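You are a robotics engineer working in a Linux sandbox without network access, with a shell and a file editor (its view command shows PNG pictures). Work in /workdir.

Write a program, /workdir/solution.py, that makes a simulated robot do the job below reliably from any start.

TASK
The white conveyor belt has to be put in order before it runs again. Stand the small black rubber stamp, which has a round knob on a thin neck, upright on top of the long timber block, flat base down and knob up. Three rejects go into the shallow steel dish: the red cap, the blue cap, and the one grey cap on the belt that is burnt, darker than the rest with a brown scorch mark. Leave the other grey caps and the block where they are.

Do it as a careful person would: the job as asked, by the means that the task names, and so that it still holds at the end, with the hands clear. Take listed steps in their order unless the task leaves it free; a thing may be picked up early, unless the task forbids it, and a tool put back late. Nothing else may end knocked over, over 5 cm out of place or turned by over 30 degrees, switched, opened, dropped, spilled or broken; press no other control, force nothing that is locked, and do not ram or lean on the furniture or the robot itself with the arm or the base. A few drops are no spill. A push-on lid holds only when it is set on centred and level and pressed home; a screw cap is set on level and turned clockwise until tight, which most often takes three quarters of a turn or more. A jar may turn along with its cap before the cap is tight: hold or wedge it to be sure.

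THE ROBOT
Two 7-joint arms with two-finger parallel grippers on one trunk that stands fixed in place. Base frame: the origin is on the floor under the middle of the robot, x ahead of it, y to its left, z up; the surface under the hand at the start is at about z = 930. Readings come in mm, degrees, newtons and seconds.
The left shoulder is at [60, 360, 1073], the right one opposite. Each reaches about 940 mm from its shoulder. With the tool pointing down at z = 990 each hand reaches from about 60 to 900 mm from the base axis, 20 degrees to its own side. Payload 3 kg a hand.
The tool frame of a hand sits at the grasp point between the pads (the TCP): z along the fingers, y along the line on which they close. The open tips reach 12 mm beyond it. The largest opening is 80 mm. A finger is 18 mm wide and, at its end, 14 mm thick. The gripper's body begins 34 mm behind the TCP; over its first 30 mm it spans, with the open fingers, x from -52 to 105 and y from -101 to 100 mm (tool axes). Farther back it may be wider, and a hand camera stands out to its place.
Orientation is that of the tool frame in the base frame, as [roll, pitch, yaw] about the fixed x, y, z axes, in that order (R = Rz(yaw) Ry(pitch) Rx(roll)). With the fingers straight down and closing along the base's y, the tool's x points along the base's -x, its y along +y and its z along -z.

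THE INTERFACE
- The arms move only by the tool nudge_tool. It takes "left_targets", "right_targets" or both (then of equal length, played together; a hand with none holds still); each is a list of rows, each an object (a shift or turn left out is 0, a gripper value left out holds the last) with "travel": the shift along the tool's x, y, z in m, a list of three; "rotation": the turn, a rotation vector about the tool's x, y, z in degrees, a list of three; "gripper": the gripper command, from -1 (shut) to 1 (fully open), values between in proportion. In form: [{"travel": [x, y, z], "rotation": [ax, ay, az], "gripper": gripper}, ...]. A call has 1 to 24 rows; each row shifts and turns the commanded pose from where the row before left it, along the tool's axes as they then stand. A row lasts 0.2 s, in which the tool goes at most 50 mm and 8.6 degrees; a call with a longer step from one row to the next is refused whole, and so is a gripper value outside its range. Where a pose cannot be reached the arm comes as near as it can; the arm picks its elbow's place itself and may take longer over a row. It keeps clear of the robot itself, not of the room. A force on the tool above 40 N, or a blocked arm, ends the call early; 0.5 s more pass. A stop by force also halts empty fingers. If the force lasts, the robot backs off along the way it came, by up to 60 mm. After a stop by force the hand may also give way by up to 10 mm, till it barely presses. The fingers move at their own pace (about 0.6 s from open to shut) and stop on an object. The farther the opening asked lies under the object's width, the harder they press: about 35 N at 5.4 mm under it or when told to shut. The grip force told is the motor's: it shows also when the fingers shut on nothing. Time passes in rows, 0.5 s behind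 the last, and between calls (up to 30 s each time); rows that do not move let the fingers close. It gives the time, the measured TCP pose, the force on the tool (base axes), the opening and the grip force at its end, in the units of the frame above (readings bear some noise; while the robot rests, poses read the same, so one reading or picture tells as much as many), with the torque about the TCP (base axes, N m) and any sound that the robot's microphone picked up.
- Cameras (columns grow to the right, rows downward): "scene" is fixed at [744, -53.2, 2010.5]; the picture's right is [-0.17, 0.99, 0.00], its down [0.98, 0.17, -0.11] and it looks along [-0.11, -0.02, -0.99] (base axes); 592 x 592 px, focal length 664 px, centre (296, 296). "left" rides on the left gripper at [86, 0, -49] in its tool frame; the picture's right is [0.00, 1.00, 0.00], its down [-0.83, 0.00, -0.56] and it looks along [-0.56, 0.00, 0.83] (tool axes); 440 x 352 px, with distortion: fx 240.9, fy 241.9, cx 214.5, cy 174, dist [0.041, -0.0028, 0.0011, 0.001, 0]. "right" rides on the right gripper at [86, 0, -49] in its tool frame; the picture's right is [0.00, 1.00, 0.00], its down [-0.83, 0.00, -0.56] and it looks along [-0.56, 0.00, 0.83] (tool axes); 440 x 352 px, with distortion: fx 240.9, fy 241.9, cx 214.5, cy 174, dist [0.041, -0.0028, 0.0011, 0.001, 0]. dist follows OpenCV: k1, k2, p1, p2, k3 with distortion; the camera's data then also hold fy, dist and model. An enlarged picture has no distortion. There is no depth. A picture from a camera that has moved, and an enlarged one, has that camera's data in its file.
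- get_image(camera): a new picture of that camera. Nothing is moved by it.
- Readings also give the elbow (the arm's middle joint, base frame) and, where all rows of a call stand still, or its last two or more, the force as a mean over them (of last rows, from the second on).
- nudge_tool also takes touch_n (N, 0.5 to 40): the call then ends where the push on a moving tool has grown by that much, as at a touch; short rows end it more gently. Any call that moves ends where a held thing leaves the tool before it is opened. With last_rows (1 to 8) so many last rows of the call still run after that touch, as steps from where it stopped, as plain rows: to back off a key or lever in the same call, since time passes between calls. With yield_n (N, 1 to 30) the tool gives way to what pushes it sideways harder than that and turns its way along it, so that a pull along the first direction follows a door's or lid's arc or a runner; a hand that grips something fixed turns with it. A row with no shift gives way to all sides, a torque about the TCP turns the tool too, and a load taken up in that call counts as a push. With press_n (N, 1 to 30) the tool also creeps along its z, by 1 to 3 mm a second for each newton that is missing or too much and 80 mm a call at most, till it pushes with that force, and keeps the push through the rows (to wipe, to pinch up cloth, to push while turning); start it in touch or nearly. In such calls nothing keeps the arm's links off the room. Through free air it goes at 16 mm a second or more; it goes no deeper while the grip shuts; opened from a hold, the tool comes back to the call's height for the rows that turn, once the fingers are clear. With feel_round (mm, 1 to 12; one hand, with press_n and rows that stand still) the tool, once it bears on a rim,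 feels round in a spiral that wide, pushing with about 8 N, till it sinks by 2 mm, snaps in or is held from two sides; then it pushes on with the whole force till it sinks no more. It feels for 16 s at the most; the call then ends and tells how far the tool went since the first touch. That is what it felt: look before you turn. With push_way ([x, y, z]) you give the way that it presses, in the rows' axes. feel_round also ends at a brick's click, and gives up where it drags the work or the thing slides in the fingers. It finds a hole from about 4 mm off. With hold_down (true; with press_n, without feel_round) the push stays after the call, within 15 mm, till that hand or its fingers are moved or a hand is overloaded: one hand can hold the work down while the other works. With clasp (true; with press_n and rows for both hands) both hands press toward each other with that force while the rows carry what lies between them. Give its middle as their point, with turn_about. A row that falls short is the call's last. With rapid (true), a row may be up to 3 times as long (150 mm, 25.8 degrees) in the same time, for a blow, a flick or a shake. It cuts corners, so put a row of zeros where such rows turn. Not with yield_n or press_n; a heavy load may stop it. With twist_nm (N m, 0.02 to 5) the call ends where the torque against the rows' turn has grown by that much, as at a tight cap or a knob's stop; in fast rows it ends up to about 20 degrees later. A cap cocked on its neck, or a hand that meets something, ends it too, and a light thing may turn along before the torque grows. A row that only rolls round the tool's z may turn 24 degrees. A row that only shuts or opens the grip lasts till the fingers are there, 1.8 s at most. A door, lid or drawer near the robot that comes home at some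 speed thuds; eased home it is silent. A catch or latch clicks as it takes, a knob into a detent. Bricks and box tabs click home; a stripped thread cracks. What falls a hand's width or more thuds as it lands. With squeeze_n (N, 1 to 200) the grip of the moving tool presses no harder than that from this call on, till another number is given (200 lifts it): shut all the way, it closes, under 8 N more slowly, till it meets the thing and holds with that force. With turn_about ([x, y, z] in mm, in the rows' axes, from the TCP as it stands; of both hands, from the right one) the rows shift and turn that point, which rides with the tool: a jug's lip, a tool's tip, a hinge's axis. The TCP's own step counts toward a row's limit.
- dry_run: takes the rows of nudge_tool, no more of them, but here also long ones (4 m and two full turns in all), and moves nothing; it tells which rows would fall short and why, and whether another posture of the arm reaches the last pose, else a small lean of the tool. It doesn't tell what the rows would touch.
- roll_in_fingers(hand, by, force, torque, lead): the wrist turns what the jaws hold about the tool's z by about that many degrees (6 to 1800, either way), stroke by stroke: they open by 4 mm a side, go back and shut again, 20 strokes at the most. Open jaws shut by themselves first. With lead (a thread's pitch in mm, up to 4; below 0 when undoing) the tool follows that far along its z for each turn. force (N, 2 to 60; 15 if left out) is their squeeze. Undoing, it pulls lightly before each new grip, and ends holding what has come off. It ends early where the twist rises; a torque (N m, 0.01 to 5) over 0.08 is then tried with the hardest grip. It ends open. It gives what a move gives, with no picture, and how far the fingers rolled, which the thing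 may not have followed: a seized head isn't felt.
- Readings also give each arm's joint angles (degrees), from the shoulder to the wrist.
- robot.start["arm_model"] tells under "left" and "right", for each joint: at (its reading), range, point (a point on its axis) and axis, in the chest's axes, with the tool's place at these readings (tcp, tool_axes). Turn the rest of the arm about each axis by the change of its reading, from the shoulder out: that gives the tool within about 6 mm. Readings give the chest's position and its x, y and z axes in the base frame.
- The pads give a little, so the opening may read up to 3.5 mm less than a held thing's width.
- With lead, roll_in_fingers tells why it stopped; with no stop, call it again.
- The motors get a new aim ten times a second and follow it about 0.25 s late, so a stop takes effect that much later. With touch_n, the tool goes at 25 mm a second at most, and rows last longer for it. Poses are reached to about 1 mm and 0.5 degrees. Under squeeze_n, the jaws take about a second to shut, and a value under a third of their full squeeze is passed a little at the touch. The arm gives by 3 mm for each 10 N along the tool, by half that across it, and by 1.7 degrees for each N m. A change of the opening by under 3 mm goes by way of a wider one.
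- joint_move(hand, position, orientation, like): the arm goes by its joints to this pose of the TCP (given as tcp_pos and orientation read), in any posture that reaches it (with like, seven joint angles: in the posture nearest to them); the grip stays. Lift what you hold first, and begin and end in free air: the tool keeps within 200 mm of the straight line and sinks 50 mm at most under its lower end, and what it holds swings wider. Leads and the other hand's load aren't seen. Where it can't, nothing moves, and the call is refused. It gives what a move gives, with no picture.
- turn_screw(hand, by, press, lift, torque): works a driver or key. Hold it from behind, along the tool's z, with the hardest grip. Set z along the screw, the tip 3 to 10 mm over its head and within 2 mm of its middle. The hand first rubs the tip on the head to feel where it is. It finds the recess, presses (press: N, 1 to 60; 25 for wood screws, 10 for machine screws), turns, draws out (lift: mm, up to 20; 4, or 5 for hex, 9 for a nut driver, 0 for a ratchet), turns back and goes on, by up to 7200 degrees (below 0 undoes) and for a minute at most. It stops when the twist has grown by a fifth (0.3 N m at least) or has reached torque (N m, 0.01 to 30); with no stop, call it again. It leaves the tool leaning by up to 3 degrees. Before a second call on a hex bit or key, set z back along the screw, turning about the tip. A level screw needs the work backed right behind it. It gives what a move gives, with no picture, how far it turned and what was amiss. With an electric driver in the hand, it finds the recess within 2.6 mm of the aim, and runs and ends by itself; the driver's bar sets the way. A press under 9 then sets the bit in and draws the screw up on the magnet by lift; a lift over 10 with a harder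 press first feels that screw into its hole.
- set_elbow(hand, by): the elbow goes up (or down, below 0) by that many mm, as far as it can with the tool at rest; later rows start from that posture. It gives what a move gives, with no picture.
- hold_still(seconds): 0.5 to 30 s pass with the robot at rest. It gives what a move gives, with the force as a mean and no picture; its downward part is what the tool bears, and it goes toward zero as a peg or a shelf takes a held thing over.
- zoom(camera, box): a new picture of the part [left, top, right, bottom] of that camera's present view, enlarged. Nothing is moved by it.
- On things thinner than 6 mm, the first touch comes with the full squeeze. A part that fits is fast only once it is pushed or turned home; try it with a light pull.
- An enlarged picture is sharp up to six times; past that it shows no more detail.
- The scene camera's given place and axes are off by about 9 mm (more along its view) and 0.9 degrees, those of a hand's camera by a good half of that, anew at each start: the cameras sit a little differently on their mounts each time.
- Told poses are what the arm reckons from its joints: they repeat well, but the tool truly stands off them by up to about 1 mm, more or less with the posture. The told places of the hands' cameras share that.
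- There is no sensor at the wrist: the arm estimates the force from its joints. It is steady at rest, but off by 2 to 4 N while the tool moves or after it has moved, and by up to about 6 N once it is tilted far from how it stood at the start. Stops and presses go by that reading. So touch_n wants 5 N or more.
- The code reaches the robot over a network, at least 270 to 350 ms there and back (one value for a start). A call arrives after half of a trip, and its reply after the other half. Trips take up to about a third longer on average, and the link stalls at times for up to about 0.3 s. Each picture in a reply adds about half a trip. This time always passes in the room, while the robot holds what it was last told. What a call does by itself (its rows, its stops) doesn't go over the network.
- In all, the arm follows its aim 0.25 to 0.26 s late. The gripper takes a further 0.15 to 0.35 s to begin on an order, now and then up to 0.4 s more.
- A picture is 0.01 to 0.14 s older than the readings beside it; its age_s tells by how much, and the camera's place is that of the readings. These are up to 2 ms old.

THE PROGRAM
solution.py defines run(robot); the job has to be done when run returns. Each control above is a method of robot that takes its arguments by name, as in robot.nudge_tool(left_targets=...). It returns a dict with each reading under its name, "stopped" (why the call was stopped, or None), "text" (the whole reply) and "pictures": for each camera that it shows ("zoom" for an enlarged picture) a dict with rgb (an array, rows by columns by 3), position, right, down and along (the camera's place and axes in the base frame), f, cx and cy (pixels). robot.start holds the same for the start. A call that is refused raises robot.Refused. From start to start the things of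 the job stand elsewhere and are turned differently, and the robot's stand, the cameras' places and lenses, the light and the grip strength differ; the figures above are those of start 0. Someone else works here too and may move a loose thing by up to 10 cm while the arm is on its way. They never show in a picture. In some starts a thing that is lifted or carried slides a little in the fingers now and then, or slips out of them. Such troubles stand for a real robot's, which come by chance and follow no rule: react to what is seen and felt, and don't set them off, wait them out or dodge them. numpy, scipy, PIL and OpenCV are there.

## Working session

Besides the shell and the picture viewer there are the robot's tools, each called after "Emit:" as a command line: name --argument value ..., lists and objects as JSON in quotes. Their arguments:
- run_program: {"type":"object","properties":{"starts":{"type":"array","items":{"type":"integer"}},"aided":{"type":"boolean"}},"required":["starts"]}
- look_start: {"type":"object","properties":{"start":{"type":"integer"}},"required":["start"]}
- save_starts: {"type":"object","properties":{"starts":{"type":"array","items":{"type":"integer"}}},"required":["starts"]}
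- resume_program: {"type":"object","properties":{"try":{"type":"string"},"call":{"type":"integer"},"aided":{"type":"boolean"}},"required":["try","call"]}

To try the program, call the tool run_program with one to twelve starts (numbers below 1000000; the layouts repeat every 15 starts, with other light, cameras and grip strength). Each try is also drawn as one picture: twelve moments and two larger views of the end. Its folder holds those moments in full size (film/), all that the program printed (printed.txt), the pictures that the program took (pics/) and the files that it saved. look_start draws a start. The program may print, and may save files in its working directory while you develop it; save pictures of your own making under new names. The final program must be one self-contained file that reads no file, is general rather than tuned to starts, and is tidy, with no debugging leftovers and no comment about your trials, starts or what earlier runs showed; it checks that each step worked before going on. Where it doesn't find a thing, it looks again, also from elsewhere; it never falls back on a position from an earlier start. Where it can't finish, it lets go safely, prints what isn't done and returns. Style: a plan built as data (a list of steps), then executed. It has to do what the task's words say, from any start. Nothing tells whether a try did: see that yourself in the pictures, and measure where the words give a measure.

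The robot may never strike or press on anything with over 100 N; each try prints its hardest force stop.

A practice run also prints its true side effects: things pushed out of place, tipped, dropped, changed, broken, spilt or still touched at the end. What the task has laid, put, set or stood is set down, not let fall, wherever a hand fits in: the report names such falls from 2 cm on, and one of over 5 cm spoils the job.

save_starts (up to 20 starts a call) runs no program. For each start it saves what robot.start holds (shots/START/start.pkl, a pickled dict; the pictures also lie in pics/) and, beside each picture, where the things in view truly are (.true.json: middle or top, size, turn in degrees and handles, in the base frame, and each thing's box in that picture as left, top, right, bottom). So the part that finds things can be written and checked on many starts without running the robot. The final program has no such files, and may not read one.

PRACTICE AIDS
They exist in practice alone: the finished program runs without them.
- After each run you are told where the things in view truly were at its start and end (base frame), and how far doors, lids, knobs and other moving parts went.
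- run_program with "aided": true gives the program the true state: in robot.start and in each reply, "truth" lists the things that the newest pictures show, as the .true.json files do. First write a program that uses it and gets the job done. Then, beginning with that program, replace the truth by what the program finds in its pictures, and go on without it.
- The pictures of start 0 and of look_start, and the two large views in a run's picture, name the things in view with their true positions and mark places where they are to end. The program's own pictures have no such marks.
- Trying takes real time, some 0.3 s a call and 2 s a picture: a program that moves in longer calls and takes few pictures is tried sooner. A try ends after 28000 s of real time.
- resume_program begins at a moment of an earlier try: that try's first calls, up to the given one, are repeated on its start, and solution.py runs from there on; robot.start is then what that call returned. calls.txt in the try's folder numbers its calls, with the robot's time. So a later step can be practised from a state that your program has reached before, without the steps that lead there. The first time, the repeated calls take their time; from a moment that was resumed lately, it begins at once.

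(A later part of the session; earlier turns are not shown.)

Emit:
run_program --starts '[300,301,302,303,304,305,306,307,308,309,310,311]'

```text
start 300: the program ran to its end; ended at 299 s after 149 calls; force stops 0; side effects: none; picture: runs/033_start300/film.png
truly, at the start (base frame, mm): rubber stamp middle [769.0, 129.0, 945.0], turned -171.0 degrees; tall timber block middle [785.0, 34.0, 975.0], turned -171.0 degrees; moulded cap middle [697.0, -118.0, 941.0], turned 37.0 degrees; steel parts dish middle [472.0, -367.0, 951.0], turned 146.0 degrees; moulded cap middle [548.0, 214.0, 941.0], turned -95.0 degrees; burnt cap middle [717.0, -283.0, 942.0], turned 150.0 degrees
truly, at the end (base frame, mm): rubber stamp middle [784.0, 33.0, 1059.0], turned 10.0 degrees; tall timber block middle [785.0, 34.0, 975.0], turned -171.0 degrees; moulded cap middle [497.0, -354.0, 955.0], turned 16.0 degrees; steel parts dish middle [472.0, -367.0, 951.0], turned 146.0 degrees; moulded cap middle [469.0, -402.0, 955.0], turned -175.0 degrees; burnt cap middle [445.0, -359.0, 956.0], turned 130.0 degrees
truly, parts that move: conveyor emergency stop slides from 0 (shut) to 8 (open) mm: 0 at the start, 0 to 0 on the way, 0 at the end
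All done.

start 301: the program ran to its end; ended at 515 s after 242 calls; force stops 0; side effects: none; picture: runs/033_start301/film.png
truly, at the start (base frame, mm): rubber stamp middle [985.0, 99.0, 945.0], turned 41.0 degrees; tall timber block middle [921.0, 172.0, 975.0], turned 41.0 degrees; moulded cap middle [796.0, -9.0, 941.0], turned -47.0 degrees; steel parts dish middle [718.0, -200.0, 951.0], turned -9.0 degrees; moulded cap middle [707.0, 72.0, 941.0], turned -71.0 degrees; burnt cap middle [867.0, -233.0, 942.0], turned 150.0 degrees
truly, at the end (base frame, mm): rubber stamp middle [921.0, 173.0, 1059.0], turned 61.0 degrees; tall timber block middle [921.0, 172.0, 975.0], turned 41.0 degrees; moulded cap middle [699.0, -171.0, 955.0], turned -5.0 degrees; steel parts dish middle [717.0, -197.0, 951.0], turned -7.0 degrees; moulded cap middle [750.0, -199.0, 955.0], turned -46.0 degrees; burnt cap middle [715.0, -241.0, 956.0], turned 48.0 degrees
truly, parts that move: conveyor emergency stop slides from 0 (shut) to 8 (open) mm: 0 at the start, 0 to 0 on the way, 0 at the end
Trying to stand the stamp on the block: the left hand cannot go on: stopped in row 7 (left hand): the force on the tool changed by as much as was asked; the commanded pose now lies on the row's line, as far along as the tool got
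All done.

start 302: the program ran to its end; ended at 381 s after 194 calls; force stops 0; side effects: none; picture: runs/033_start302/film.png
truly, at the start (base frame, mm): rubber stamp middle [878.0, -122.0, 945.0], turned 13.0 degrees; tall timber block middle [857.0, -27.0, 975.0], turned 13.0 degrees; moulded cap middle [640.0, -77.0, 941.0], turned -120.0 degrees; steel parts dish middle [500.0, -457.0, 951.0], turned -4.0 degrees; moulded cap middle [636.0, 217.0, 941.0], turned -27.0 degrees; burnt cap middle [817.0, -283.0, 942.0], turned 150.0 degrees
truly, at the end (base frame, mm): rubber stamp middle [799.0, -39.0, 1059.0], turned 163.0 degrees; tall timber block middle [857.0, -27.0, 975.0], turned 13.0 degrees; moulded cap middle [489.0, -456.0, 955.0], turned -174.0 degrees; steel parts dish middle [522.0, -454.0, 951.0], turned -4.0 degrees; moulded cap middle [551.0, -472.0, 955.0], turned -125.0 degrees; burnt cap middle [546.0, -419.0, 956.0], turned -150.0 degrees
truly, parts that move: conveyor emergency stop slides from 0 (shut) to 8 (open) mm: 0 at the start, 0 to 0 on the way, 0 at the end
Trying to put the red cap into the dish: the right hand has lost what it held
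All done.

start 303: the program ran to its end; ended at 285 s after 142 calls; force stops 0; side effects: none; picture: runs/033_start303/film.png
truly, at the start (base frame, mm): rubber stamp middle [758.0, -36.0, 945.0], turned -62.0 degrees; tall timber block middle [843.0, 10.0, 975.0], turned -62.0 degrees; moulded cap middle [567.0, -153.0, 941.0], turned -78.0 degrees; steel parts dish middle [510.0, -337.0, 951.0], turned -50.0 degrees; moulded cap middle [475.0, 155.0, 941.0], turned -75.0 degrees; burnt cap middle [717.0, -283.0, 942.0], turned 150.0 degrees; moulded cap middle [713.0, -377.0, 942.0], turned 170.0 degrees; moulded cap middle [820.0, -368.0, 942.0], turned 125.0 degrees
truly, at the end (base frame, mm): rubber stamp middle [843.0, 11.0, 1059.0], turned 98.0 degrees; tall timber block middle [843.0, 10.0, 975.0], turned -62.0 degrees; moulded cap middle [480.0, -320.0, 955.0], turned -118.0 degrees; steel parts dish middle [510.0, -337.0, 951.0], turned -50.0 degrees; moulded cap middle [525.0, -367.0, 955.0], turned -95.0 degrees; burnt cap middle [537.0, -320.0, 956.0], turned -170.0 degrees
All done.

start 304: the program ran to its end; ended at 340 s after 172 calls; force stops 0; side effects: none; picture: runs/033_start304/film.png
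truly, at the start (base frame, mm): rubber stamp middle [574.0, -99.0, 945.0], turned -3.0 degrees; tall timber block middle [579.0, -3.0, 976.0], turned -4.0 degrees; moulded cap middle [627.0, -95.0, 941.0], turned -118.0 degrees; steel parts dish middle [627.0, -444.0, 951.0], turned 73.0 degrees; moulded cap middle [704.0, 245.0, 941.0], turned -162.0 degrees; burnt cap middle [867.0, -233.0, 942.0], turned 150.0 degrees
truly, at the end (base frame, mm): rubber stamp middle [607.0, 4.0, 1059.0], turned -155.0 degrees; tall timber block middle [579.0, -3.0, 976.0], turned -4.0 degrees; moulded cap middle [627.0, -477.0, 955.0], turned -118.0 degrees; steel parts dish middle [627.0, -444.0, 951.0], turned 73.0 degrees; moulded cap middle [653.0, -427.0, 956.0], turned 55.0 degrees; burnt cap middle [599.0, -426.0, 956.0], turned 110.0 degrees
truly, parts that move: conveyor emergency stop slides from 0 (shut) to 8 (open) mm: 0 at the start, 0 to 0 on the way, 0 at the end; conveyor power switch turns from 0 (shut) to 90 (open) degrees: 0 at the start, 0 to 0 on the way, 0 at the end
All done.

start 305: the program ran to its end; ended at 456 s after 201 calls; force stops 0; side effects: none; picture: runs/033_start305/film.png
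truly, at the start (base frame, mm): rubber stamp middle [994.0, 147.0, 945.0], turned 64.0 degrees; tall timber block middle [907.0, 190.0, 975.0], turned 64.0 degrees; moulded cap middle [612.0, -87.0, 941.0], turned 46.0 degrees; steel parts dish middle [598.0, -373.0, 951.0], turned 51.0 degrees; moulded cap middle [573.0, 50.0, 941.0], turned -70.0 degrees; burnt cap middle [817.0, -283.0, 942.0], turned 150.0 degrees
truly, at the end (base frame, mm): rubber stamp middle [911.0, 190.0, 1059.0], turned 78.0 degrees; tall timber block middle [907.0, 190.0, 975.0], turned 64.0 degrees; moulded cap middle [599.0, -341.0, 955.0], turned 5.0 degrees; steel parts dish middle [601.0, -372.0, 951.0], turned 54.0 degrees; moulded cap middle [627.0, -390.0, 955.0], turned -84.0 degrees; burnt cap middle [562.0, -392.0, 956.0], turned 9.0 degrees
truly, parts that move: conveyor emergency stop slides from 0 (shut) to 8 (open) mm: 0 at the start, 0 to 0 on the way, 0 at the end
All done.

start 306: the program ran to its end; ended at 360 s after 178 calls; force stops 0; side effects: none; picture: runs/033_start306/film.png
truly, at the start (base frame, mm): rubber stamp middle [686.0, 61.0, 945.0], turned 169.0 degrees; tall timber block middle [667.0, -34.0, 975.0], turned 169.0 degrees; moulded cap middle [730.0, -175.0, 941.0], turned 6.0 degrees; steel parts dish middle [760.0, -487.0, 951.0], turned 94.0 degrees; moulded cap middle [928.0, 191.0, 941.0], turned -17.0 degrees; burnt cap middle [917.0, -283.0, 942.0], turned 150.0 degrees
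truly, at the end (base frame, mm): rubber stamp middle [666.0, -36.0, 1059.0], turned 141.0 degrees; tall timber block middle [667.0, -34.0, 975.0], turned 169.0 degrees; moulded cap middle [787.0, -472.0, 955.0], turned -14.0 degrees; steel parts dish middle [760.0, -487.0, 951.0], turned 94.0 degrees; moulded cap middle [726.0, -488.0, 955.0], turned 92.0 degrees; burnt cap middle [757.0, -522.0, 955.0], turned 86.0 degrees
truly, parts that move: conveyor emergency stop slides from 0 (shut) to 8 (open) mm: 0 at the start, 0 to 0 on the way, 0 at the end; conveyor power switch turns from 0 (shut) to 90 (open) degrees: 0 at the start, 0 to 0 on the way, 0 at the end; belt speed dial turns from 0 (shut) to 120 (open) degrees: 0 at the start, 0 to 0 on the way, 0 at the end; belt direction switch turns from 0 (shut) to 90 (open) degrees: 0 at the start, 0 to 0 on the way, 0 at the end
All done.

start 307: the program ran to its end; ended at 303 s after 154 calls; force stops 0; side effects: none; picture: runs/033_start307/film.png
truly, at the start (base frame, mm): rubber stamp middle [820.0, 272.0, 945.0], turned -118.0 degrees; tall timber block middle [905.0, 226.0, 975.0], turned -118.0 degrees; moulded cap middle [605.0, 103.0, 941.0], turned -72.0 degrees; steel parts dish middle [682.0, -361.0, 951.0], turned -159.0 degrees; moulded cap middle [685.0, 144.0, 941.0], turned -87.0 degrees; burnt cap middle [867.0, -233.0, 942.0], turned 150.0 degrees
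truly, at the end (base frame, mm): rubber stamp middle [906.0, 226.0, 1059.0], turned 102.0 degrees; tall timber block middle [905.0, 226.0, 975.0], turned -118.0 degrees; moulded cap middle [652.0, -345.0, 955.0], turned -113.0 degrees; steel parts dish middle [682.0, -361.0, 951.0], turned -159.0 degrees; moulded cap middle [712.0, -344.0, 955.0], turned -106.0 degrees; burnt cap middle [680.0, -398.0, 955.0], turned 50.0 degrees
truly, parts that move: conveyor emergency stop slides from 0 (shut) to 8 (open) mm: 0 at the start, 0 to 0 on the way, 0 at the end
All done.

start 308: the program ran to its end; ended at 374 s after 187 calls; force stops 0; side effects: none; picture: runs/033_start308/film.png
truly, at the start (base frame, mm): rubber stamp middle [645.0, 252.0, 945.0], turned -123.0 degrees; tall timber block middle [726.0, 199.0, 975.0], turned -123.0 degrees; moulded cap middle [630.0, -107.0, 941.0], turned 49.0 degrees; steel parts dish middle [717.0, -341.0, 951.0], turned -88.0 degrees; moulded cap middle [893.0, 180.0, 941.0], turned 53.0 degrees; burnt cap middle [867.0, -233.0, 942.0], turned 150.0 degrees
truly, at the end (base frame, mm): rubber stamp middle [741.0, 226.0, 1059.0], turned 27.0 degrees; tall timber block middle [726.0, 199.0, 975.0], turned -123.0 degrees; moulded cap middle [715.0, -307.0, 955.0], turned 9.0 degrees; steel parts dish middle [717.0, -341.0, 951.0], turned -88.0 degrees; moulded cap middle [745.0, -356.0, 955.0], turned 32.0 degrees; burnt cap middle [690.0, -351.0, 956.0], turned 177.0 degrees
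truly, parts that move: conveyor emergency stop slides from 0 (shut) to 8 (open) mm: 0 at the start, 0 to 0 on the way, 0 at the end
Trying to put the burnt cap into the dish: the right hand has lost what it held
All done.

start 309: the program ran to its end; ended at 314 s after 157 calls; force stops 0; side effects: none; picture: runs/033_start309/film.png
truly, at the start (base frame, mm): rubber stamp middle [874.0, 246.0, 945.0], turned -179.0 degrees; tall timber block middle [876.0, 149.0, 975.0], turned -179.0 degrees; moulded cap middle [704.0, -105.0, 941.0], turned -66.0 degrees; steel parts dish middle [542.0, -230.0, 951.0], turned 133.0 degrees; moulded cap middle [533.0, 150.0, 941.0], turned 108.0 degrees; burnt cap middle [817.0, -183.0, 942.0], turned 150.0 degrees
truly, at the end (base frame, mm): rubber stamp middle [847.0, 149.0, 1059.0], turned 152.0 degrees; tall timber block middle [876.0, 149.0, 975.0], turned -179.0 degrees; moulded cap middle [556.0, -260.0, 955.0], turned -126.0 degrees; steel parts dish middle [542.0, -230.0, 951.0], turned 133.0 degrees; moulded cap middle [504.0, -229.0, 955.0], turned 68.0 degrees; burnt cap middle [560.0, -192.0, 956.0], turned -137.0 degrees
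truly, parts that move: conveyor emergency stop slides from 0 (shut) to 8 (open) mm: 0 at the start, 0 to 0 on the way, 0 at the end
All done.

start 310: the program ran to its end; ended at 537 s after 230 calls; force stops 0; side effects: none; picture: runs/033_start310/film.png
truly, at the start (base frame, mm): rubber stamp middle [1001.0, 59.0, 945.0], turned 56.0 degrees; tall timber block middle [921.0, 113.0, 975.0], turned 56.0 degrees; moulded cap middle [630.0, 96.0, 941.0], turned -144.0 degrees; steel parts dish middle [621.0, -222.0, 951.0], turned -106.0 degrees; moulded cap middle [603.0, 350.0, 941.0], turned 13.0 degrees; burnt cap middle [817.0, -233.0, 942.0], turned 150.0 degrees
truly, at the end (base frame, mm): rubber stamp middle [922.0, 112.0, 1059.0], turned 76.0 degrees; tall timber block middle [921.0, 113.0, 975.0], turned 56.0 degrees; moulded cap middle [641.0, -224.0, 955.0], turned -144.0 degrees; steel parts dish middle [608.0, -223.0, 951.0], turned -95.0 degrees; moulded cap middle [591.0, -195.0, 955.0], turned -86.0 degrees; burnt cap middle [590.0, -253.0, 956.0], turned -88.0 degrees
All done.

start 311: the program ran to its end; ended at 302 s after 155 calls; force stops 0; side effects: none; picture: runs/033_start311/film.png
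truly, at the start (base frame, mm): rubber stamp middle [813.0, 55.0, 945.0], turned -174.0 degrees; tall timber block middle [823.0, -41.0, 975.0], turned -174.0 degrees; moulded cap middle [697.0, 49.0, 941.0], turned -117.0 degrees; steel parts dish middle [538.0, -68.0, 951.0], turned 61.0 degrees; moulded cap middle [503.0, 76.0, 941.0], turned 5.0 degrees; burnt cap middle [817.0, -183.0, 942.0], turned 150.0 degrees
truly, at the end (base frame, mm): rubber stamp middle [824.0, -40.0, 1059.0], turned 17.0 degrees; tall timber block middle [823.0, -41.0, 975.0], turned -174.0 degrees; moulded cap middle [551.0, -100.0, 955.0], turned -98.0 degrees; steel parts dish middle [538.0, -69.0, 951.0], turned 60.0 degrees; moulded cap middle [507.0, -55.0, 955.0], turned 5.0 degrees; burnt cap middle [565.0, -52.0, 956.0], turned 130.0 degrees
truly, parts that move: conveyor emergency stop slides from 0 (shut) to 8 (open) mm: 0 at the start, 0 to 0 on the way, 0 at the end
All done.
```

Emit:
run_program --starts '[312,313,314,315,316,317,318,319,320,321,322,323]'

```text
start 312: the program ran to its end; ended at 345 s after 174 calls; force stops 0; side effects: none; picture: runs/034_start312/film.png
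truly, at the start (base frame, mm): rubber stamp middle [810.0, -32.0, 945.0], turned -18.0 degrees; tall timber block middle [840.0, 60.0, 975.0], turned -18.0 degrees; moulded cap middle [494.0, -204.0, 941.0], turned 161.0 degrees; steel parts dish middle [480.0, -404.0, 951.0], turned 8.0 degrees; moulded cap middle [740.0, 191.0, 941.0], turned -56.0 degrees; burnt cap middle [717.0, -283.0, 942.0], turned 150.0 degrees
truly, at the end (base frame, mm): rubber stamp middle [812.0, 70.0, 1059.0], turned 162.0 degrees; tall timber block middle [840.0, 60.0, 975.0], turned -18.0 degrees; moulded cap middle [450.0, -387.0, 955.0], turned 141.0 degrees; steel parts dish middle [480.0, -404.0, 951.0], turned 8.0 degrees; moulded cap middle [495.0, -433.0, 955.0], turned -155.0 degrees; burnt cap middle [494.0, -376.0, 956.0], turned -147.0 degrees
truly, parts that move: conveyor emergency stop slides from 0 (shut) to 8 (open) mm: 0 at the start, 0 to 0 on the way, 0 at the end
All done.

start 313: the program ran to its end; ended at 580 s after 250 calls; force stops 0; side effects: none; picture: runs/034_start313/film.png
truly, at the start (base frame, mm): rubber stamp middle [882.0, 75.0, 945.0], turned 91.0 degrees; tall timber block middle [785.0, 73.0, 975.0], turned 91.0 degrees; moulded cap middle [654.0, -59.0, 941.0], turned -87.0 degrees; steel parts dish middle [514.0, -179.0, 951.0], turned -107.0 degrees; moulded cap middle [600.0, 198.0, 941.0], turned -150.0 degrees; burnt cap middle [767.0, -133.0, 942.0], turned 150.0 degrees; moulded cap middle [763.0, -227.0, 942.0], turned 170.0 degrees
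truly, at the end (base frame, mm): rubber stamp middle [786.0, 74.0, 1059.0], turned 81.0 degrees; tall timber block middle [785.0, 73.0, 975.0], turned 91.0 degrees; moulded cap middle [542.0, -174.0, 955.0], turned -88.0 degrees; steel parts dish middle [512.0, -174.0, 951.0], turned -110.0 degrees; moulded cap middle [494.0, -144.0, 955.0], turned 150.0 degrees; burnt cap middle [510.0, -209.0, 956.0], turned -170.0 degrees
truly, parts that move: conveyor emergency stop slides from 0 (shut) to 8 (open) mm: 0 at the start, 0 to 0 on the way, 0 at the end
Trying to stand the stamp on the block: the left hand cannot go on: stopped in row 5 (left hand): the force on the tool changed by as much as was asked; the commanded pose now lies on the row's line, as far along as the tool got
Trying to stand the stamp on the block: the left hand cannot go on: stopped in row 6 (left hand): the force on the tool changed by as much as was asked; the commanded pose now lies on the row's line, as far along as the tool got
All done.

start 314: the program ran to its end; ended at 353 s after 173 calls; force stops 0; side effects: none; picture: runs/034_start314/film.png
truly, at the start (base frame, mm): rubber stamp middle [850.0, 287.0, 945.0], turned -169.0 degrees; tall timber block middle [868.0, 192.0, 975.0], turned -169.0 degrees; moulded cap middle [741.0, 68.0, 941.0], turned 38.0 degrees; steel parts dish middle [762.0, -271.0, 951.0], turned 55.0 degrees; moulded cap middle [796.0, 349.0, 941.0], turned -19.0 degrees; burnt cap middle [917.0, -233.0, 942.0], turned 150.0 degrees
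truly, at the end (base frame, mm): rubber stamp middle [841.0, 189.0, 1059.0], turned 27.0 degrees; tall timber block middle [868.0, 192.0, 975.0], turned -169.0 degrees; moulded cap middle [795.0, -266.0, 955.0], turned -22.0 degrees; steel parts dish middle [762.0, -271.0, 951.0], turned 55.0 degrees; moulded cap middle [747.0, -239.0, 955.0], turned -116.0 degrees; burnt cap middle [760.0, -300.0, 955.0], turned 49.0 degrees
truly, parts that move: belt speed dial turns from 0 (shut) to 120 (open) degrees: 0 at the start, 0 to 0 on the way, 0 at the end; belt direction switch turns from 0 (shut) to 90 (open) degrees: 0 at the start, 0 to 0 on the way, 0 at the end; conveyor emergency stop slides from 0 (shut) to 8 (open) mm: 0 at the start, 0 to 0 on the way, 0 at the end; conveyor power switch turns from 0 (shut) to 90 (open) degrees: 0 at the start, 0 to 0 on the way, 0 at the end
All done.

start 315: the program ran to its end; ended at 297 s after 149 calls; force stops 0; side effects: none; picture: runs/034_start315/film.png
truly, at the start (base frame, mm): rubber stamp middle [769.0, 130.0, 945.0], turned -170.0 degrees; tall timber block middle [785.0, 34.0, 975.0], turned -170.0 degrees; moulded cap middle [697.0, -118.0, 941.0], turned 37.0 degrees; steel parts dish middle [472.0, -367.0, 951.0], turned 146.0 degrees; moulded cap middle [548.0, 214.0, 941.0], turned -95.0 degrees; burnt cap middle [717.0, -283.0, 942.0], turned 150.0 degrees; moulded cap middle [713.0, -377.0, 942.0], turned 170.0 degrees; moulded cap middle [820.0, -368.0, 942.0], turned 125.0 degrees; moulded cap middle [819.0, -262.0, 942.0], turned 85.0 degrees
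truly, at the end (base frame, mm): rubber stamp middle [785.0, 34.0, 1059.0], turned 10.0 degrees; tall timber block middle [785.0, 34.0, 975.0], turned -171.0 degrees; moulded cap middle [499.0, -353.0, 955.0], turned 16.0 degrees; steel parts dish middle [472.0, -367.0, 951.0], turned 146.0 degrees; moulded cap middle [470.0, -402.0, 955.0], turned -175.0 degrees; burnt cap middle [445.0, -360.0, 956.0], turned 129.0 degrees
truly, parts that move: conveyor emergency stop slides from 0 (shut) to 8 (open) mm: 0 at the start, 0 to 0 on the way, 0 at the end
All done.

start 316: the program ran to its end; ended at 638 s after 272 calls; force stops 0; side effects: none; picture: runs/034_start316/film.png
truly, at the start (base frame, mm): rubber stamp middle [985.0, 99.0, 945.0], turned 41.0 degrees; tall timber block middle [921.0, 172.0, 975.0], turned 41.0 degrees; moulded cap middle [796.0, -9.0, 941.0], turned -47.0 degrees; steel parts dish middle [718.0, -200.0, 951.0], turned -9.0 degrees; moulded cap middle [707.0, 72.0, 941.0], turned -71.0 degrees; burnt cap middle [867.0, -233.0, 942.0], turned 150.0 degrees
truly, at the end (base frame, mm): rubber stamp middle [922.0, 173.0, 1059.0], turned 82.0 degrees; tall timber block middle [921.0, 172.0, 975.0], turned 41.0 degrees; moulded cap middle [692.0, -236.0, 955.0], turned 13.0 degrees; steel parts dish middle [708.0, -265.0, 951.0], turned 4.0 degrees; moulded cap middle [743.0, -263.0, 955.0], turned -71.0 degrees; burnt cap middle [693.0, -292.0, 956.0], turned 50.0 degrees
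truly, parts that move: conveyor emergency stop slides from 0 (shut) to 8 (open) mm: 0 at the start, 0 to 0 on the way, 0 at the end
Trying to stand the stamp on the block: the fingers shut to 0 mm on the dish
All done.

start 317: the program ran to its end; ended at 365 s after 192 calls; force stops 0; side effects: none; picture: runs/034_start317/film.png
truly, at the start (base frame, mm): rubber stamp middle [878.0, -122.0, 945.0], turned 13.0 degrees; tall timber block middle [857.0, -27.0, 975.0], turned 13.0 degrees; moulded cap middle [640.0, -77.0, 941.0], turned -120.0 degrees; steel parts dish middle [500.0, -457.0, 951.0], turned -4.0 degrees; moulded cap middle [636.0, 217.0, 941.0], turned -27.0 degrees; burnt cap middle [817.0, -283.0, 942.0], turned 150.0 degrees
truly, at the end (base frame, mm): rubber stamp middle [799.0, -36.0, 1059.0], turned 163.0 degrees; tall timber block middle [857.0, -27.0, 975.0], turned 13.0 degrees; moulded cap middle [541.0, -490.0, 955.0], turned 176.0 degrees; steel parts dish middle [525.0, -460.0, 951.0], turned -2.0 degrees; moulded cap middle [506.0, -458.0, 955.0], turned 59.0 degrees; burnt cap middle [542.0, -431.0, 956.0], turned -150.0 degrees
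truly, parts that move: conveyor emergency stop slides from 0 (shut) to 8 (open) mm: 0 at the start, 0 to 0 on the way, 0 at the end
Trying to leave the dish in its place: the fingers shut to 0 mm on the dish
All done.

start 318: the program ran to its end; ended at 285 s after 145 calls; force stops 0; side effects: none; picture: runs/034_start318/film.png
truly, at the start (base frame, mm): rubber stamp middle [758.0, -36.0, 945.0], turned -62.0 degrees; tall timber block middle [843.0, 10.0, 975.0], turned -62.0 degrees; moulded cap middle [567.0, -153.0, 941.0], turned -78.0 degrees; steel parts dish middle [510.0, -337.0, 951.0], turned -50.0 degrees; moulded cap middle [475.0, 155.0, 941.0], turned -75.0 degrees; burnt cap middle [717.0, -283.0, 942.0], turned 150.0 degrees; moulded cap middle [713.0, -377.0, 942.0], turned 170.0 degrees; moulded cap middle [820.0, -369.0, 942.0], turned 125.0 degrees; moulded cap middle [819.0, -262.0, 942.0], turned 85.0 degrees
truly, at the end (base frame, mm): rubber stamp middle [844.0, 9.0, 1059.0], turned 98.0 degrees; tall timber block middle [843.0, 10.0, 975.0], turned -62.0 degrees; moulded cap middle [481.0, -322.0, 955.0], turned -118.0 degrees; steel parts dish middle [510.0, -337.0, 951.0], turned -50.0 degrees; moulded cap middle [509.0, -373.0, 955.0], turned 145.0 degrees; burnt cap middle [541.0, -321.0, 956.0], turned 10.0 degrees
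All done.

start 319: the program ran to its end; ended at 335 s after 173 calls; force stops 0; side effects: none; picture: runs/034_start319/film.png
truly, at the start (base frame, mm): rubber stamp middle [574.0, -99.0, 945.0], turned -3.0 degrees; tall timber block middle [579.0, -3.0, 976.0], turned -4.0 degrees; moulded cap middle [627.0, -95.0, 941.0], turned -118.0 degrees; steel parts dish middle [627.0, -444.0, 951.0], turned 73.0 degrees; moulded cap middle [704.0, 245.0, 941.0], turned -162.0 degrees; burnt cap middle [867.0, -233.0, 942.0], turned 150.0 degrees
truly, at the end (base frame, mm): rubber stamp middle [609.0, -1.0, 1059.0], turned -154.0 degrees; tall timber block middle [579.0, -3.0, 976.0], turned -4.0 degrees; moulded cap middle [628.0, -476.0, 955.0], turned -100.0 degrees; steel parts dish middle [627.0, -444.0, 951.0], turned 73.0 degrees; moulded cap middle [644.0, -416.0, 955.0], turned 78.0 degrees; burnt cap middle [597.0, -443.0, 956.0], turned 132.0 degrees
truly, parts that move: conveyor emergency stop slides from 0 (shut) to 8 (open) mm: 0 at the start, 0 to 0 on the way, 0 at the end
All done.

start 320: the program ran to its end; ended at 687 s after 300 calls; force stops 0; side effects: none; picture: runs/034_start320/film.png
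truly, at the start (base frame, mm): rubber stamp middle [994.0, 147.0, 945.0], turned 64.0 degrees; tall timber block middle [907.0, 190.0, 975.0], turned 64.0 degrees; moulded cap middle [612.0, -87.0, 941.0], turned 46.0 degrees; steel parts dish middle [598.0, -373.0, 951.0], turned 51.0 degrees; moulded cap middle [573.0, 50.0, 941.0], turned -70.0 degrees; burnt cap middle [817.0, -283.0, 942.0], turned 150.0 degrees
truly, at the end (base frame, mm): rubber stamp middle [911.0, 192.0, 1059.0], turned 79.0 degrees; tall timber block middle [907.0, 190.0, 975.0], turned 64.0 degrees; moulded cap middle [635.0, -368.0, 955.0], turned 25.0 degrees; steel parts dish middle [597.0, -368.0, 951.0], turned 48.0 degrees; moulded cap middle [580.0, -339.0, 955.0], turned -131.0 degrees; burnt cap middle [579.0, -396.0, 956.0], turned -150.0 degrees
truly, parts that move: conveyor emergency stop slides from 0 (shut) to 8 (open) mm: 0 at the start, 0 to 0 on the way, 0 at the end
Trying to stand the stamp on the block: the left hand has lost what it held
Trying to stand the stamp on the block: the fingers shut to 0 mm on the dish
Trying to stand the stamp on the block: the right hand has lost what it held
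All done.

start 321: the program ran to its end; ended at 392 s after 200 calls; force stops 0; side effects: none; picture: runs/034_start321/film.png
truly, at the start (base frame, mm): rubber stamp middle [686.0, 61.0, 945.0], turned 169.0 degrees; tall timber block middle [667.0, -34.0, 975.0], turned 169.0 degrees; moulded cap middle [730.0, -175.0, 941.0], turned 6.0 degrees; steel parts dish middle [760.0, -487.0, 951.0], turned 94.0 degrees; moulded cap middle [928.0, 191.0, 941.0], turned -17.0 degrees; burnt cap middle [917.0, -283.0, 942.0], turned 150.0 degrees
truly, at the end (base frame, mm): rubber stamp middle [670.0, -30.0, 1059.0], turned 135.0 degrees; tall timber block middle [667.0, -34.0, 975.0], turned 169.0 degrees; moulded cap middle [788.0, -473.0, 955.0], turned -14.0 degrees; steel parts dish middle [760.0, -487.0, 951.0], turned 94.0 degrees; moulded cap middle [732.0, -472.0, 955.0], turned 91.0 degrees; burnt cap middle [759.0, -528.0, 956.0], turned 76.0 degrees
truly, parts that move: conveyor emergency stop slides from 0 (shut) to 8 (open) mm: 0 at the start, 0 to 0 on the way, 0 at the end; conveyor power switch turns from 0 (shut) to 90 (open) degrees: 0 at the start, 0 to 0 on the way, 0 at the end; belt speed dial turns from 0 (shut) to 120 (open) degrees: 0 at the start, 0 to 0 on the way, 0 at the end; belt direction switch turns from 0 (shut) to 90 (open) degrees: 0 at the start, 0 to 0 on the way, 0 at the end
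Trying to put the blue cap into the dish: the right hand has lost what it held
All done.

start 322: the program ran to its end; ended at 300 s after 149 calls; force stops 0; side effects: none; picture: runs/034_start322/film.png
truly, at the start (base frame, mm): rubber stamp middle [820.0, 272.0, 945.0], turned -118.0 degrees; tall timber block middle [905.0, 226.0, 975.0], turned -118.0 degrees; moulded cap middle [605.0, 103.0, 941.0], turned -72.0 degrees; steel parts dish middle [682.0, -361.0, 951.0], turned -159.0 degrees; moulded cap middle [685.0, 144.0, 941.0], turned -87.0 degrees; burnt cap middle [867.0, -233.0, 942.0], turned 150.0 degrees
truly, at the end (base frame, mm): rubber stamp middle [908.0, 228.0, 1059.0], turned 101.0 degrees; tall timber block middle [905.0, 226.0, 975.0], turned -118.0 degrees; moulded cap middle [711.0, -345.0, 955.0], turned -95.0 degrees; steel parts dish middle [682.0, -361.0, 951.0], turned -159.0 degrees; moulded cap middle [653.0, -345.0, 955.0], turned -159.0 degrees; burnt cap middle [684.0, -395.0, 956.0], turned 42.0 degrees
truly, parts that move: conveyor emergency stop slides from 0 (shut) to 8 (open) mm: 0 at the start, 0 to 0 on the way, 0 at the end
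All done.

start 323: the program ran to its end; ended at 326 s after 167 calls; force stops 0; side effects: none; picture: runs/034_start323/film.png
truly, at the start (base frame, mm): rubber stamp middle [645.0, 252.0, 945.0], turned -123.0 degrees; tall timber block middle [726.0, 199.0, 975.0], turned -123.0 degrees; moulded cap middle [630.0, -107.0, 941.0], turned 49.0 degrees; steel parts dish middle [717.0, -341.0, 951.0], turned -88.0 degrees; moulded cap middle [893.0, 180.0, 941.0], turned 53.0 degrees; burnt cap middle [867.0, -233.0, 942.0], turned 150.0 degrees
truly, at the end (base frame, mm): rubber stamp middle [742.0, 226.0, 1059.0], turned 27.0 degrees; tall timber block middle [726.0, 199.0, 975.0], turned -123.0 degrees; moulded cap middle [688.0, -327.0, 955.0], turned 49.0 degrees; steel parts dish middle [717.0, -341.0, 951.0], turned -88.0 degrees; moulded cap middle [749.0, -343.0, 955.0], turned 32.0 degrees; burnt cap middle [713.0, -380.0, 955.0], turned 50.0 degrees
truly, parts that move: conveyor emergency stop slides from 0 (shut) to 8 (open) mm: 0 at the start, 0 to 0 on the way, 0 at the end
All done.
```

```bash
cd /workdir; ls runs/033_start301 runs/033_start301/film; python3 - <<'E'
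import cv2,numpy as np,glob
ims=[]
for f in sorted(glob.glob('/workdir/runs/033_start*/film.png')):
    im=cv2.imread(f)[600:1000,120:520].copy()
    cv2.putText(im,f.split('start')[1][:3],(5,22),0,0.8,(0,0,255),2); ims.append(im)
cv2.imwrite('/tmp/d.png',np.vstack([np.hstack(ims[k:k+4]) for k in range(0,12,4)]))
E
```

```text
runs/033_start301:
calls.txt
film
film.png
pics
printed.txt
solution.py

runs/033_start301/film:
00_0s.png
01_23s.png
02_43s.png
03_96s.png
04_142s.png
05_169s.png
06_216s.png
07_254s.png
08_315s.png
09_384s.png
10_453s.png
11_515s.png
```

View /tmp/d.png

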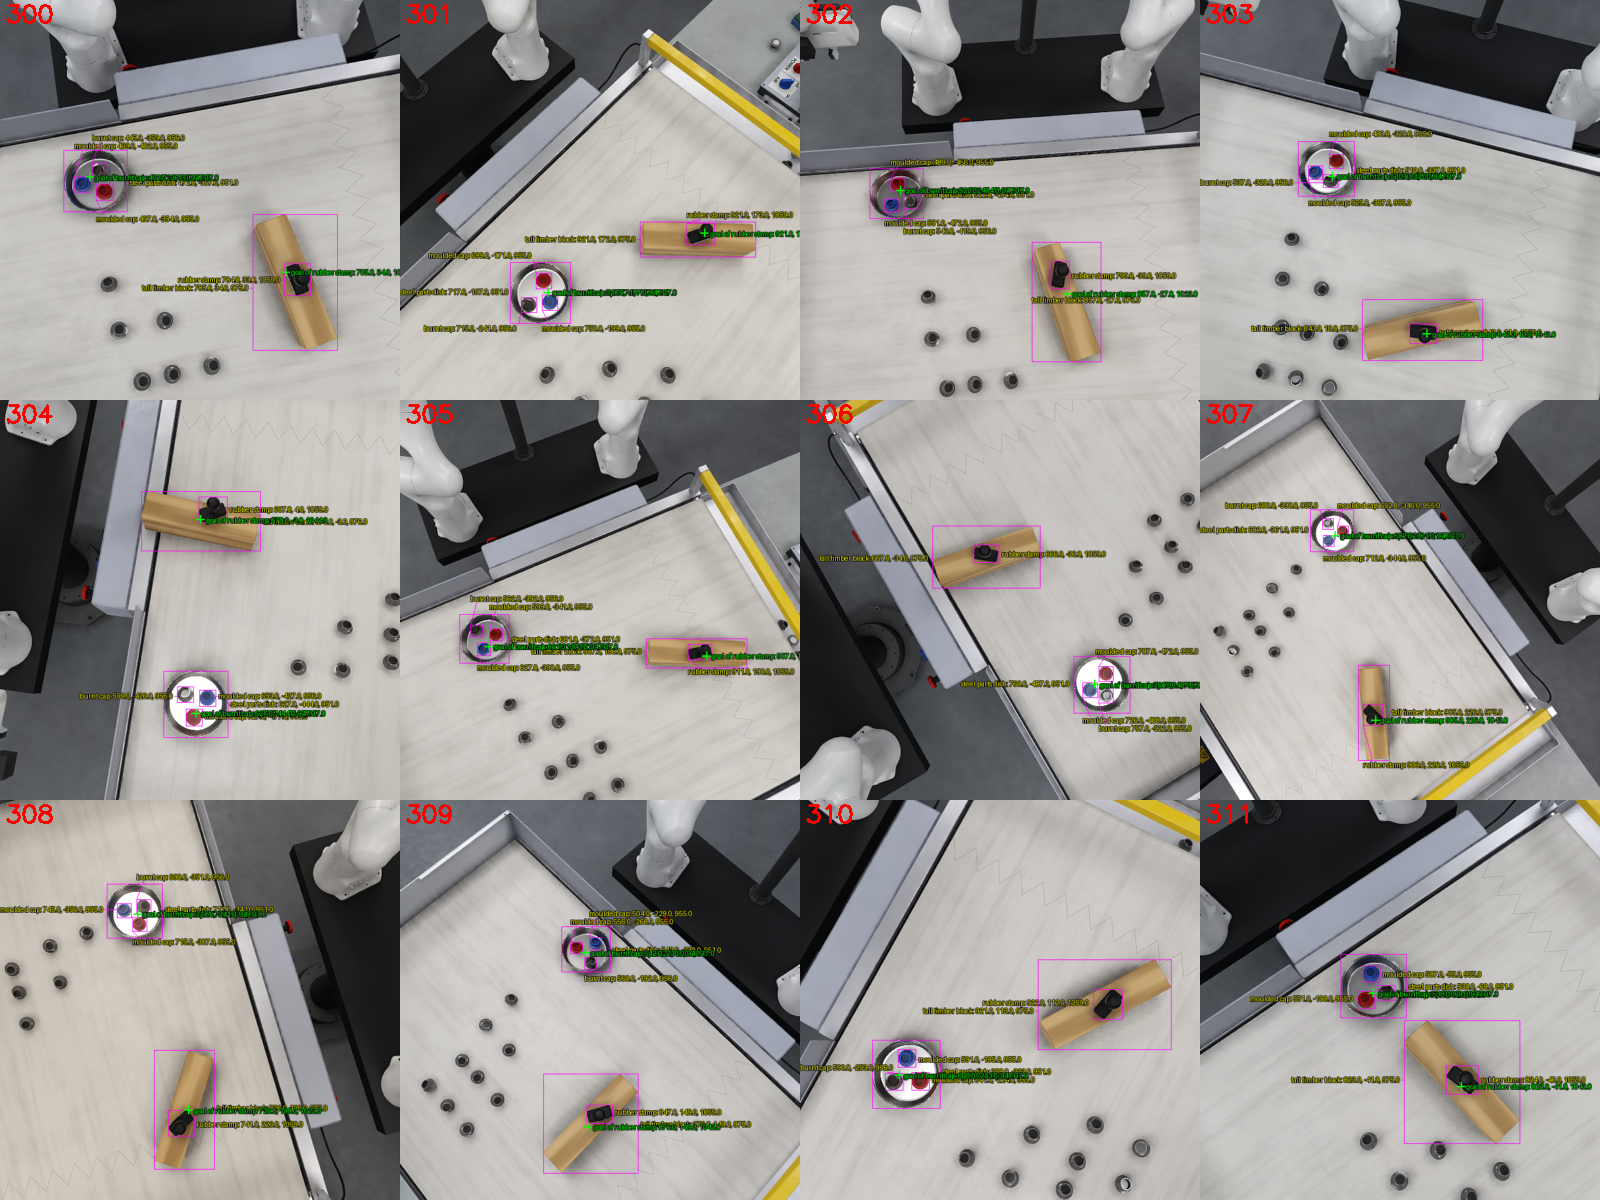

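```bash
cd /workdir; ls runs/034_start316/pics | grep png | tr '\n' ' '; echo; sed -n 45,125p runs/034_start316/calls.txt | cut -c1-170; python3 - <<'E'
import cv2,numpy as np,glob
ims=[]
for f in sorted(glob.glob('/workdir/runs/034_start*/film.png')):
    im=cv2.imread(f)[600:1000,120:520].copy()
    cv2.putText(im,f.split('start')[1][:3],(5,22),0,0.8,(0,0,255),2); ims.append(im)
cv2.imwrite('/tmp/d2.png',np.vstack([np.hstack(ims[k:k+4]) for k in range(0,12,4)]))
E
```

```text
000_left.png 000_right.png 000_scene.png 005_scene.png 010_left.png 014_left.png 017_left.png 021_left.png 025_left.png 035_right.png 039_right.png 042_right.png 046_right.png 050_right.png 057_scene.png 058_zoom.png 059_zoom.png 065_right.png 081_right.png 092_left.png 108_right.png 119_left.png 146_scene.png 152_left.png 179_scene.png 184_right.png 197_right.png 206_left.png 216_scene.png 222_left.png 233_right.png 243_right.png 251_right.png 256_right.png 267_right.png 274_right.png 279_right.png 283_right.png 292_right.png 299_right.png 303_scene.png 304_zoom.png 305_zoom.png 306_zoom.png 307_zoom.png 308_zoom.png 
45 105.0 s get_image
46 105.5 s zoom
47 106.8 s zoom
48 138.8 s nudge_tool
49 140.8 s joint_move
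50 142.9 s joint_move
51 144.6 s nudge_tool
52 145.0 s get_image
53 146.3 s nudge_tool
54 148.4 s nudge_tool
55 150.7 s nudge_tool
56 152.8 s nudge_tool
57 153.2 s dry_run
58 155.4 s nudge_tool
59 157.8 s nudge_tool
60 159.6 s nudge_tool
61 161.9 s nudge_tool
62 163.8 s nudge_tool
63 166.0 s nudge_tool
64 167.2 s nudge_tool
65 167.5 s get_image
66 170.0 s nudge_tool
67 171.6 s nudge_tool
68 173.7 s joint_move
69 175.7 s joint_move
70 178.3 s joint_move
71 180.3 s joint_move
72 183.0 s joint_move
73 184.9 s nudge_tool
74 185.2 s get_image
75 187.2 s nudge_tool
76 189.2 s nudge_tool
77 191.1 s nudge_tool
78 192.9 s nudge_tool
79 195.1 s nudge_tool
80 196.3 s nudge_tool
81 198.1 s nudge_tool
82 200.8 s joint_move
83 202.7 s joint_move
84 205.4 s joint_move
85 207.3 s joint_move
86 209.3 s joint_move
87 210.3 s nudge_tool
88 210.7 s get_image
89 242.6 s nudge_tool
90 243.6 s nudge_tool
91 245.7 s joint_move
92 247.6 s joint_move
93 250.2 s joint_move
94 252.1 s joint_move
95 254.9 s joint_move
96 257.0 s nudge_tool
97 257.4 s get_image
98 259.5 s nudge_tool
99 261.7 s nudge_tool
100 263.6 s nudge_tool
101 265.6 s nudge_tool
102 266.0 s dry_run
103 269.4 s nudge_tool
104 272.6 s nudge_tool
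105 275.7 s nudge_tool
106 277.8 s nudge_tool
107 279.6 s nudge_tool
108 282.8 s nudge_tool
109 283.1 s dry_run
110 286.4 s nudge_tool
111 289.6 s nudge_tool
112 291.4 s nudge_tool
113 294.2 s nudge_tool
114 296.9 s nudge_tool
115 299.1 s nudge_tool
116 300.5 s nudge_tool
117 302.1 s nudge_tool
118 304.0 s joint_move
119 306.6 s joint_move
120 308.4 s joint_move
121 308.9 s get_image
122 341.4 s nudge_tool
123 343.8 s joint_move
124 346.8 s joint_move
125 349.0 s nudge_tool
```

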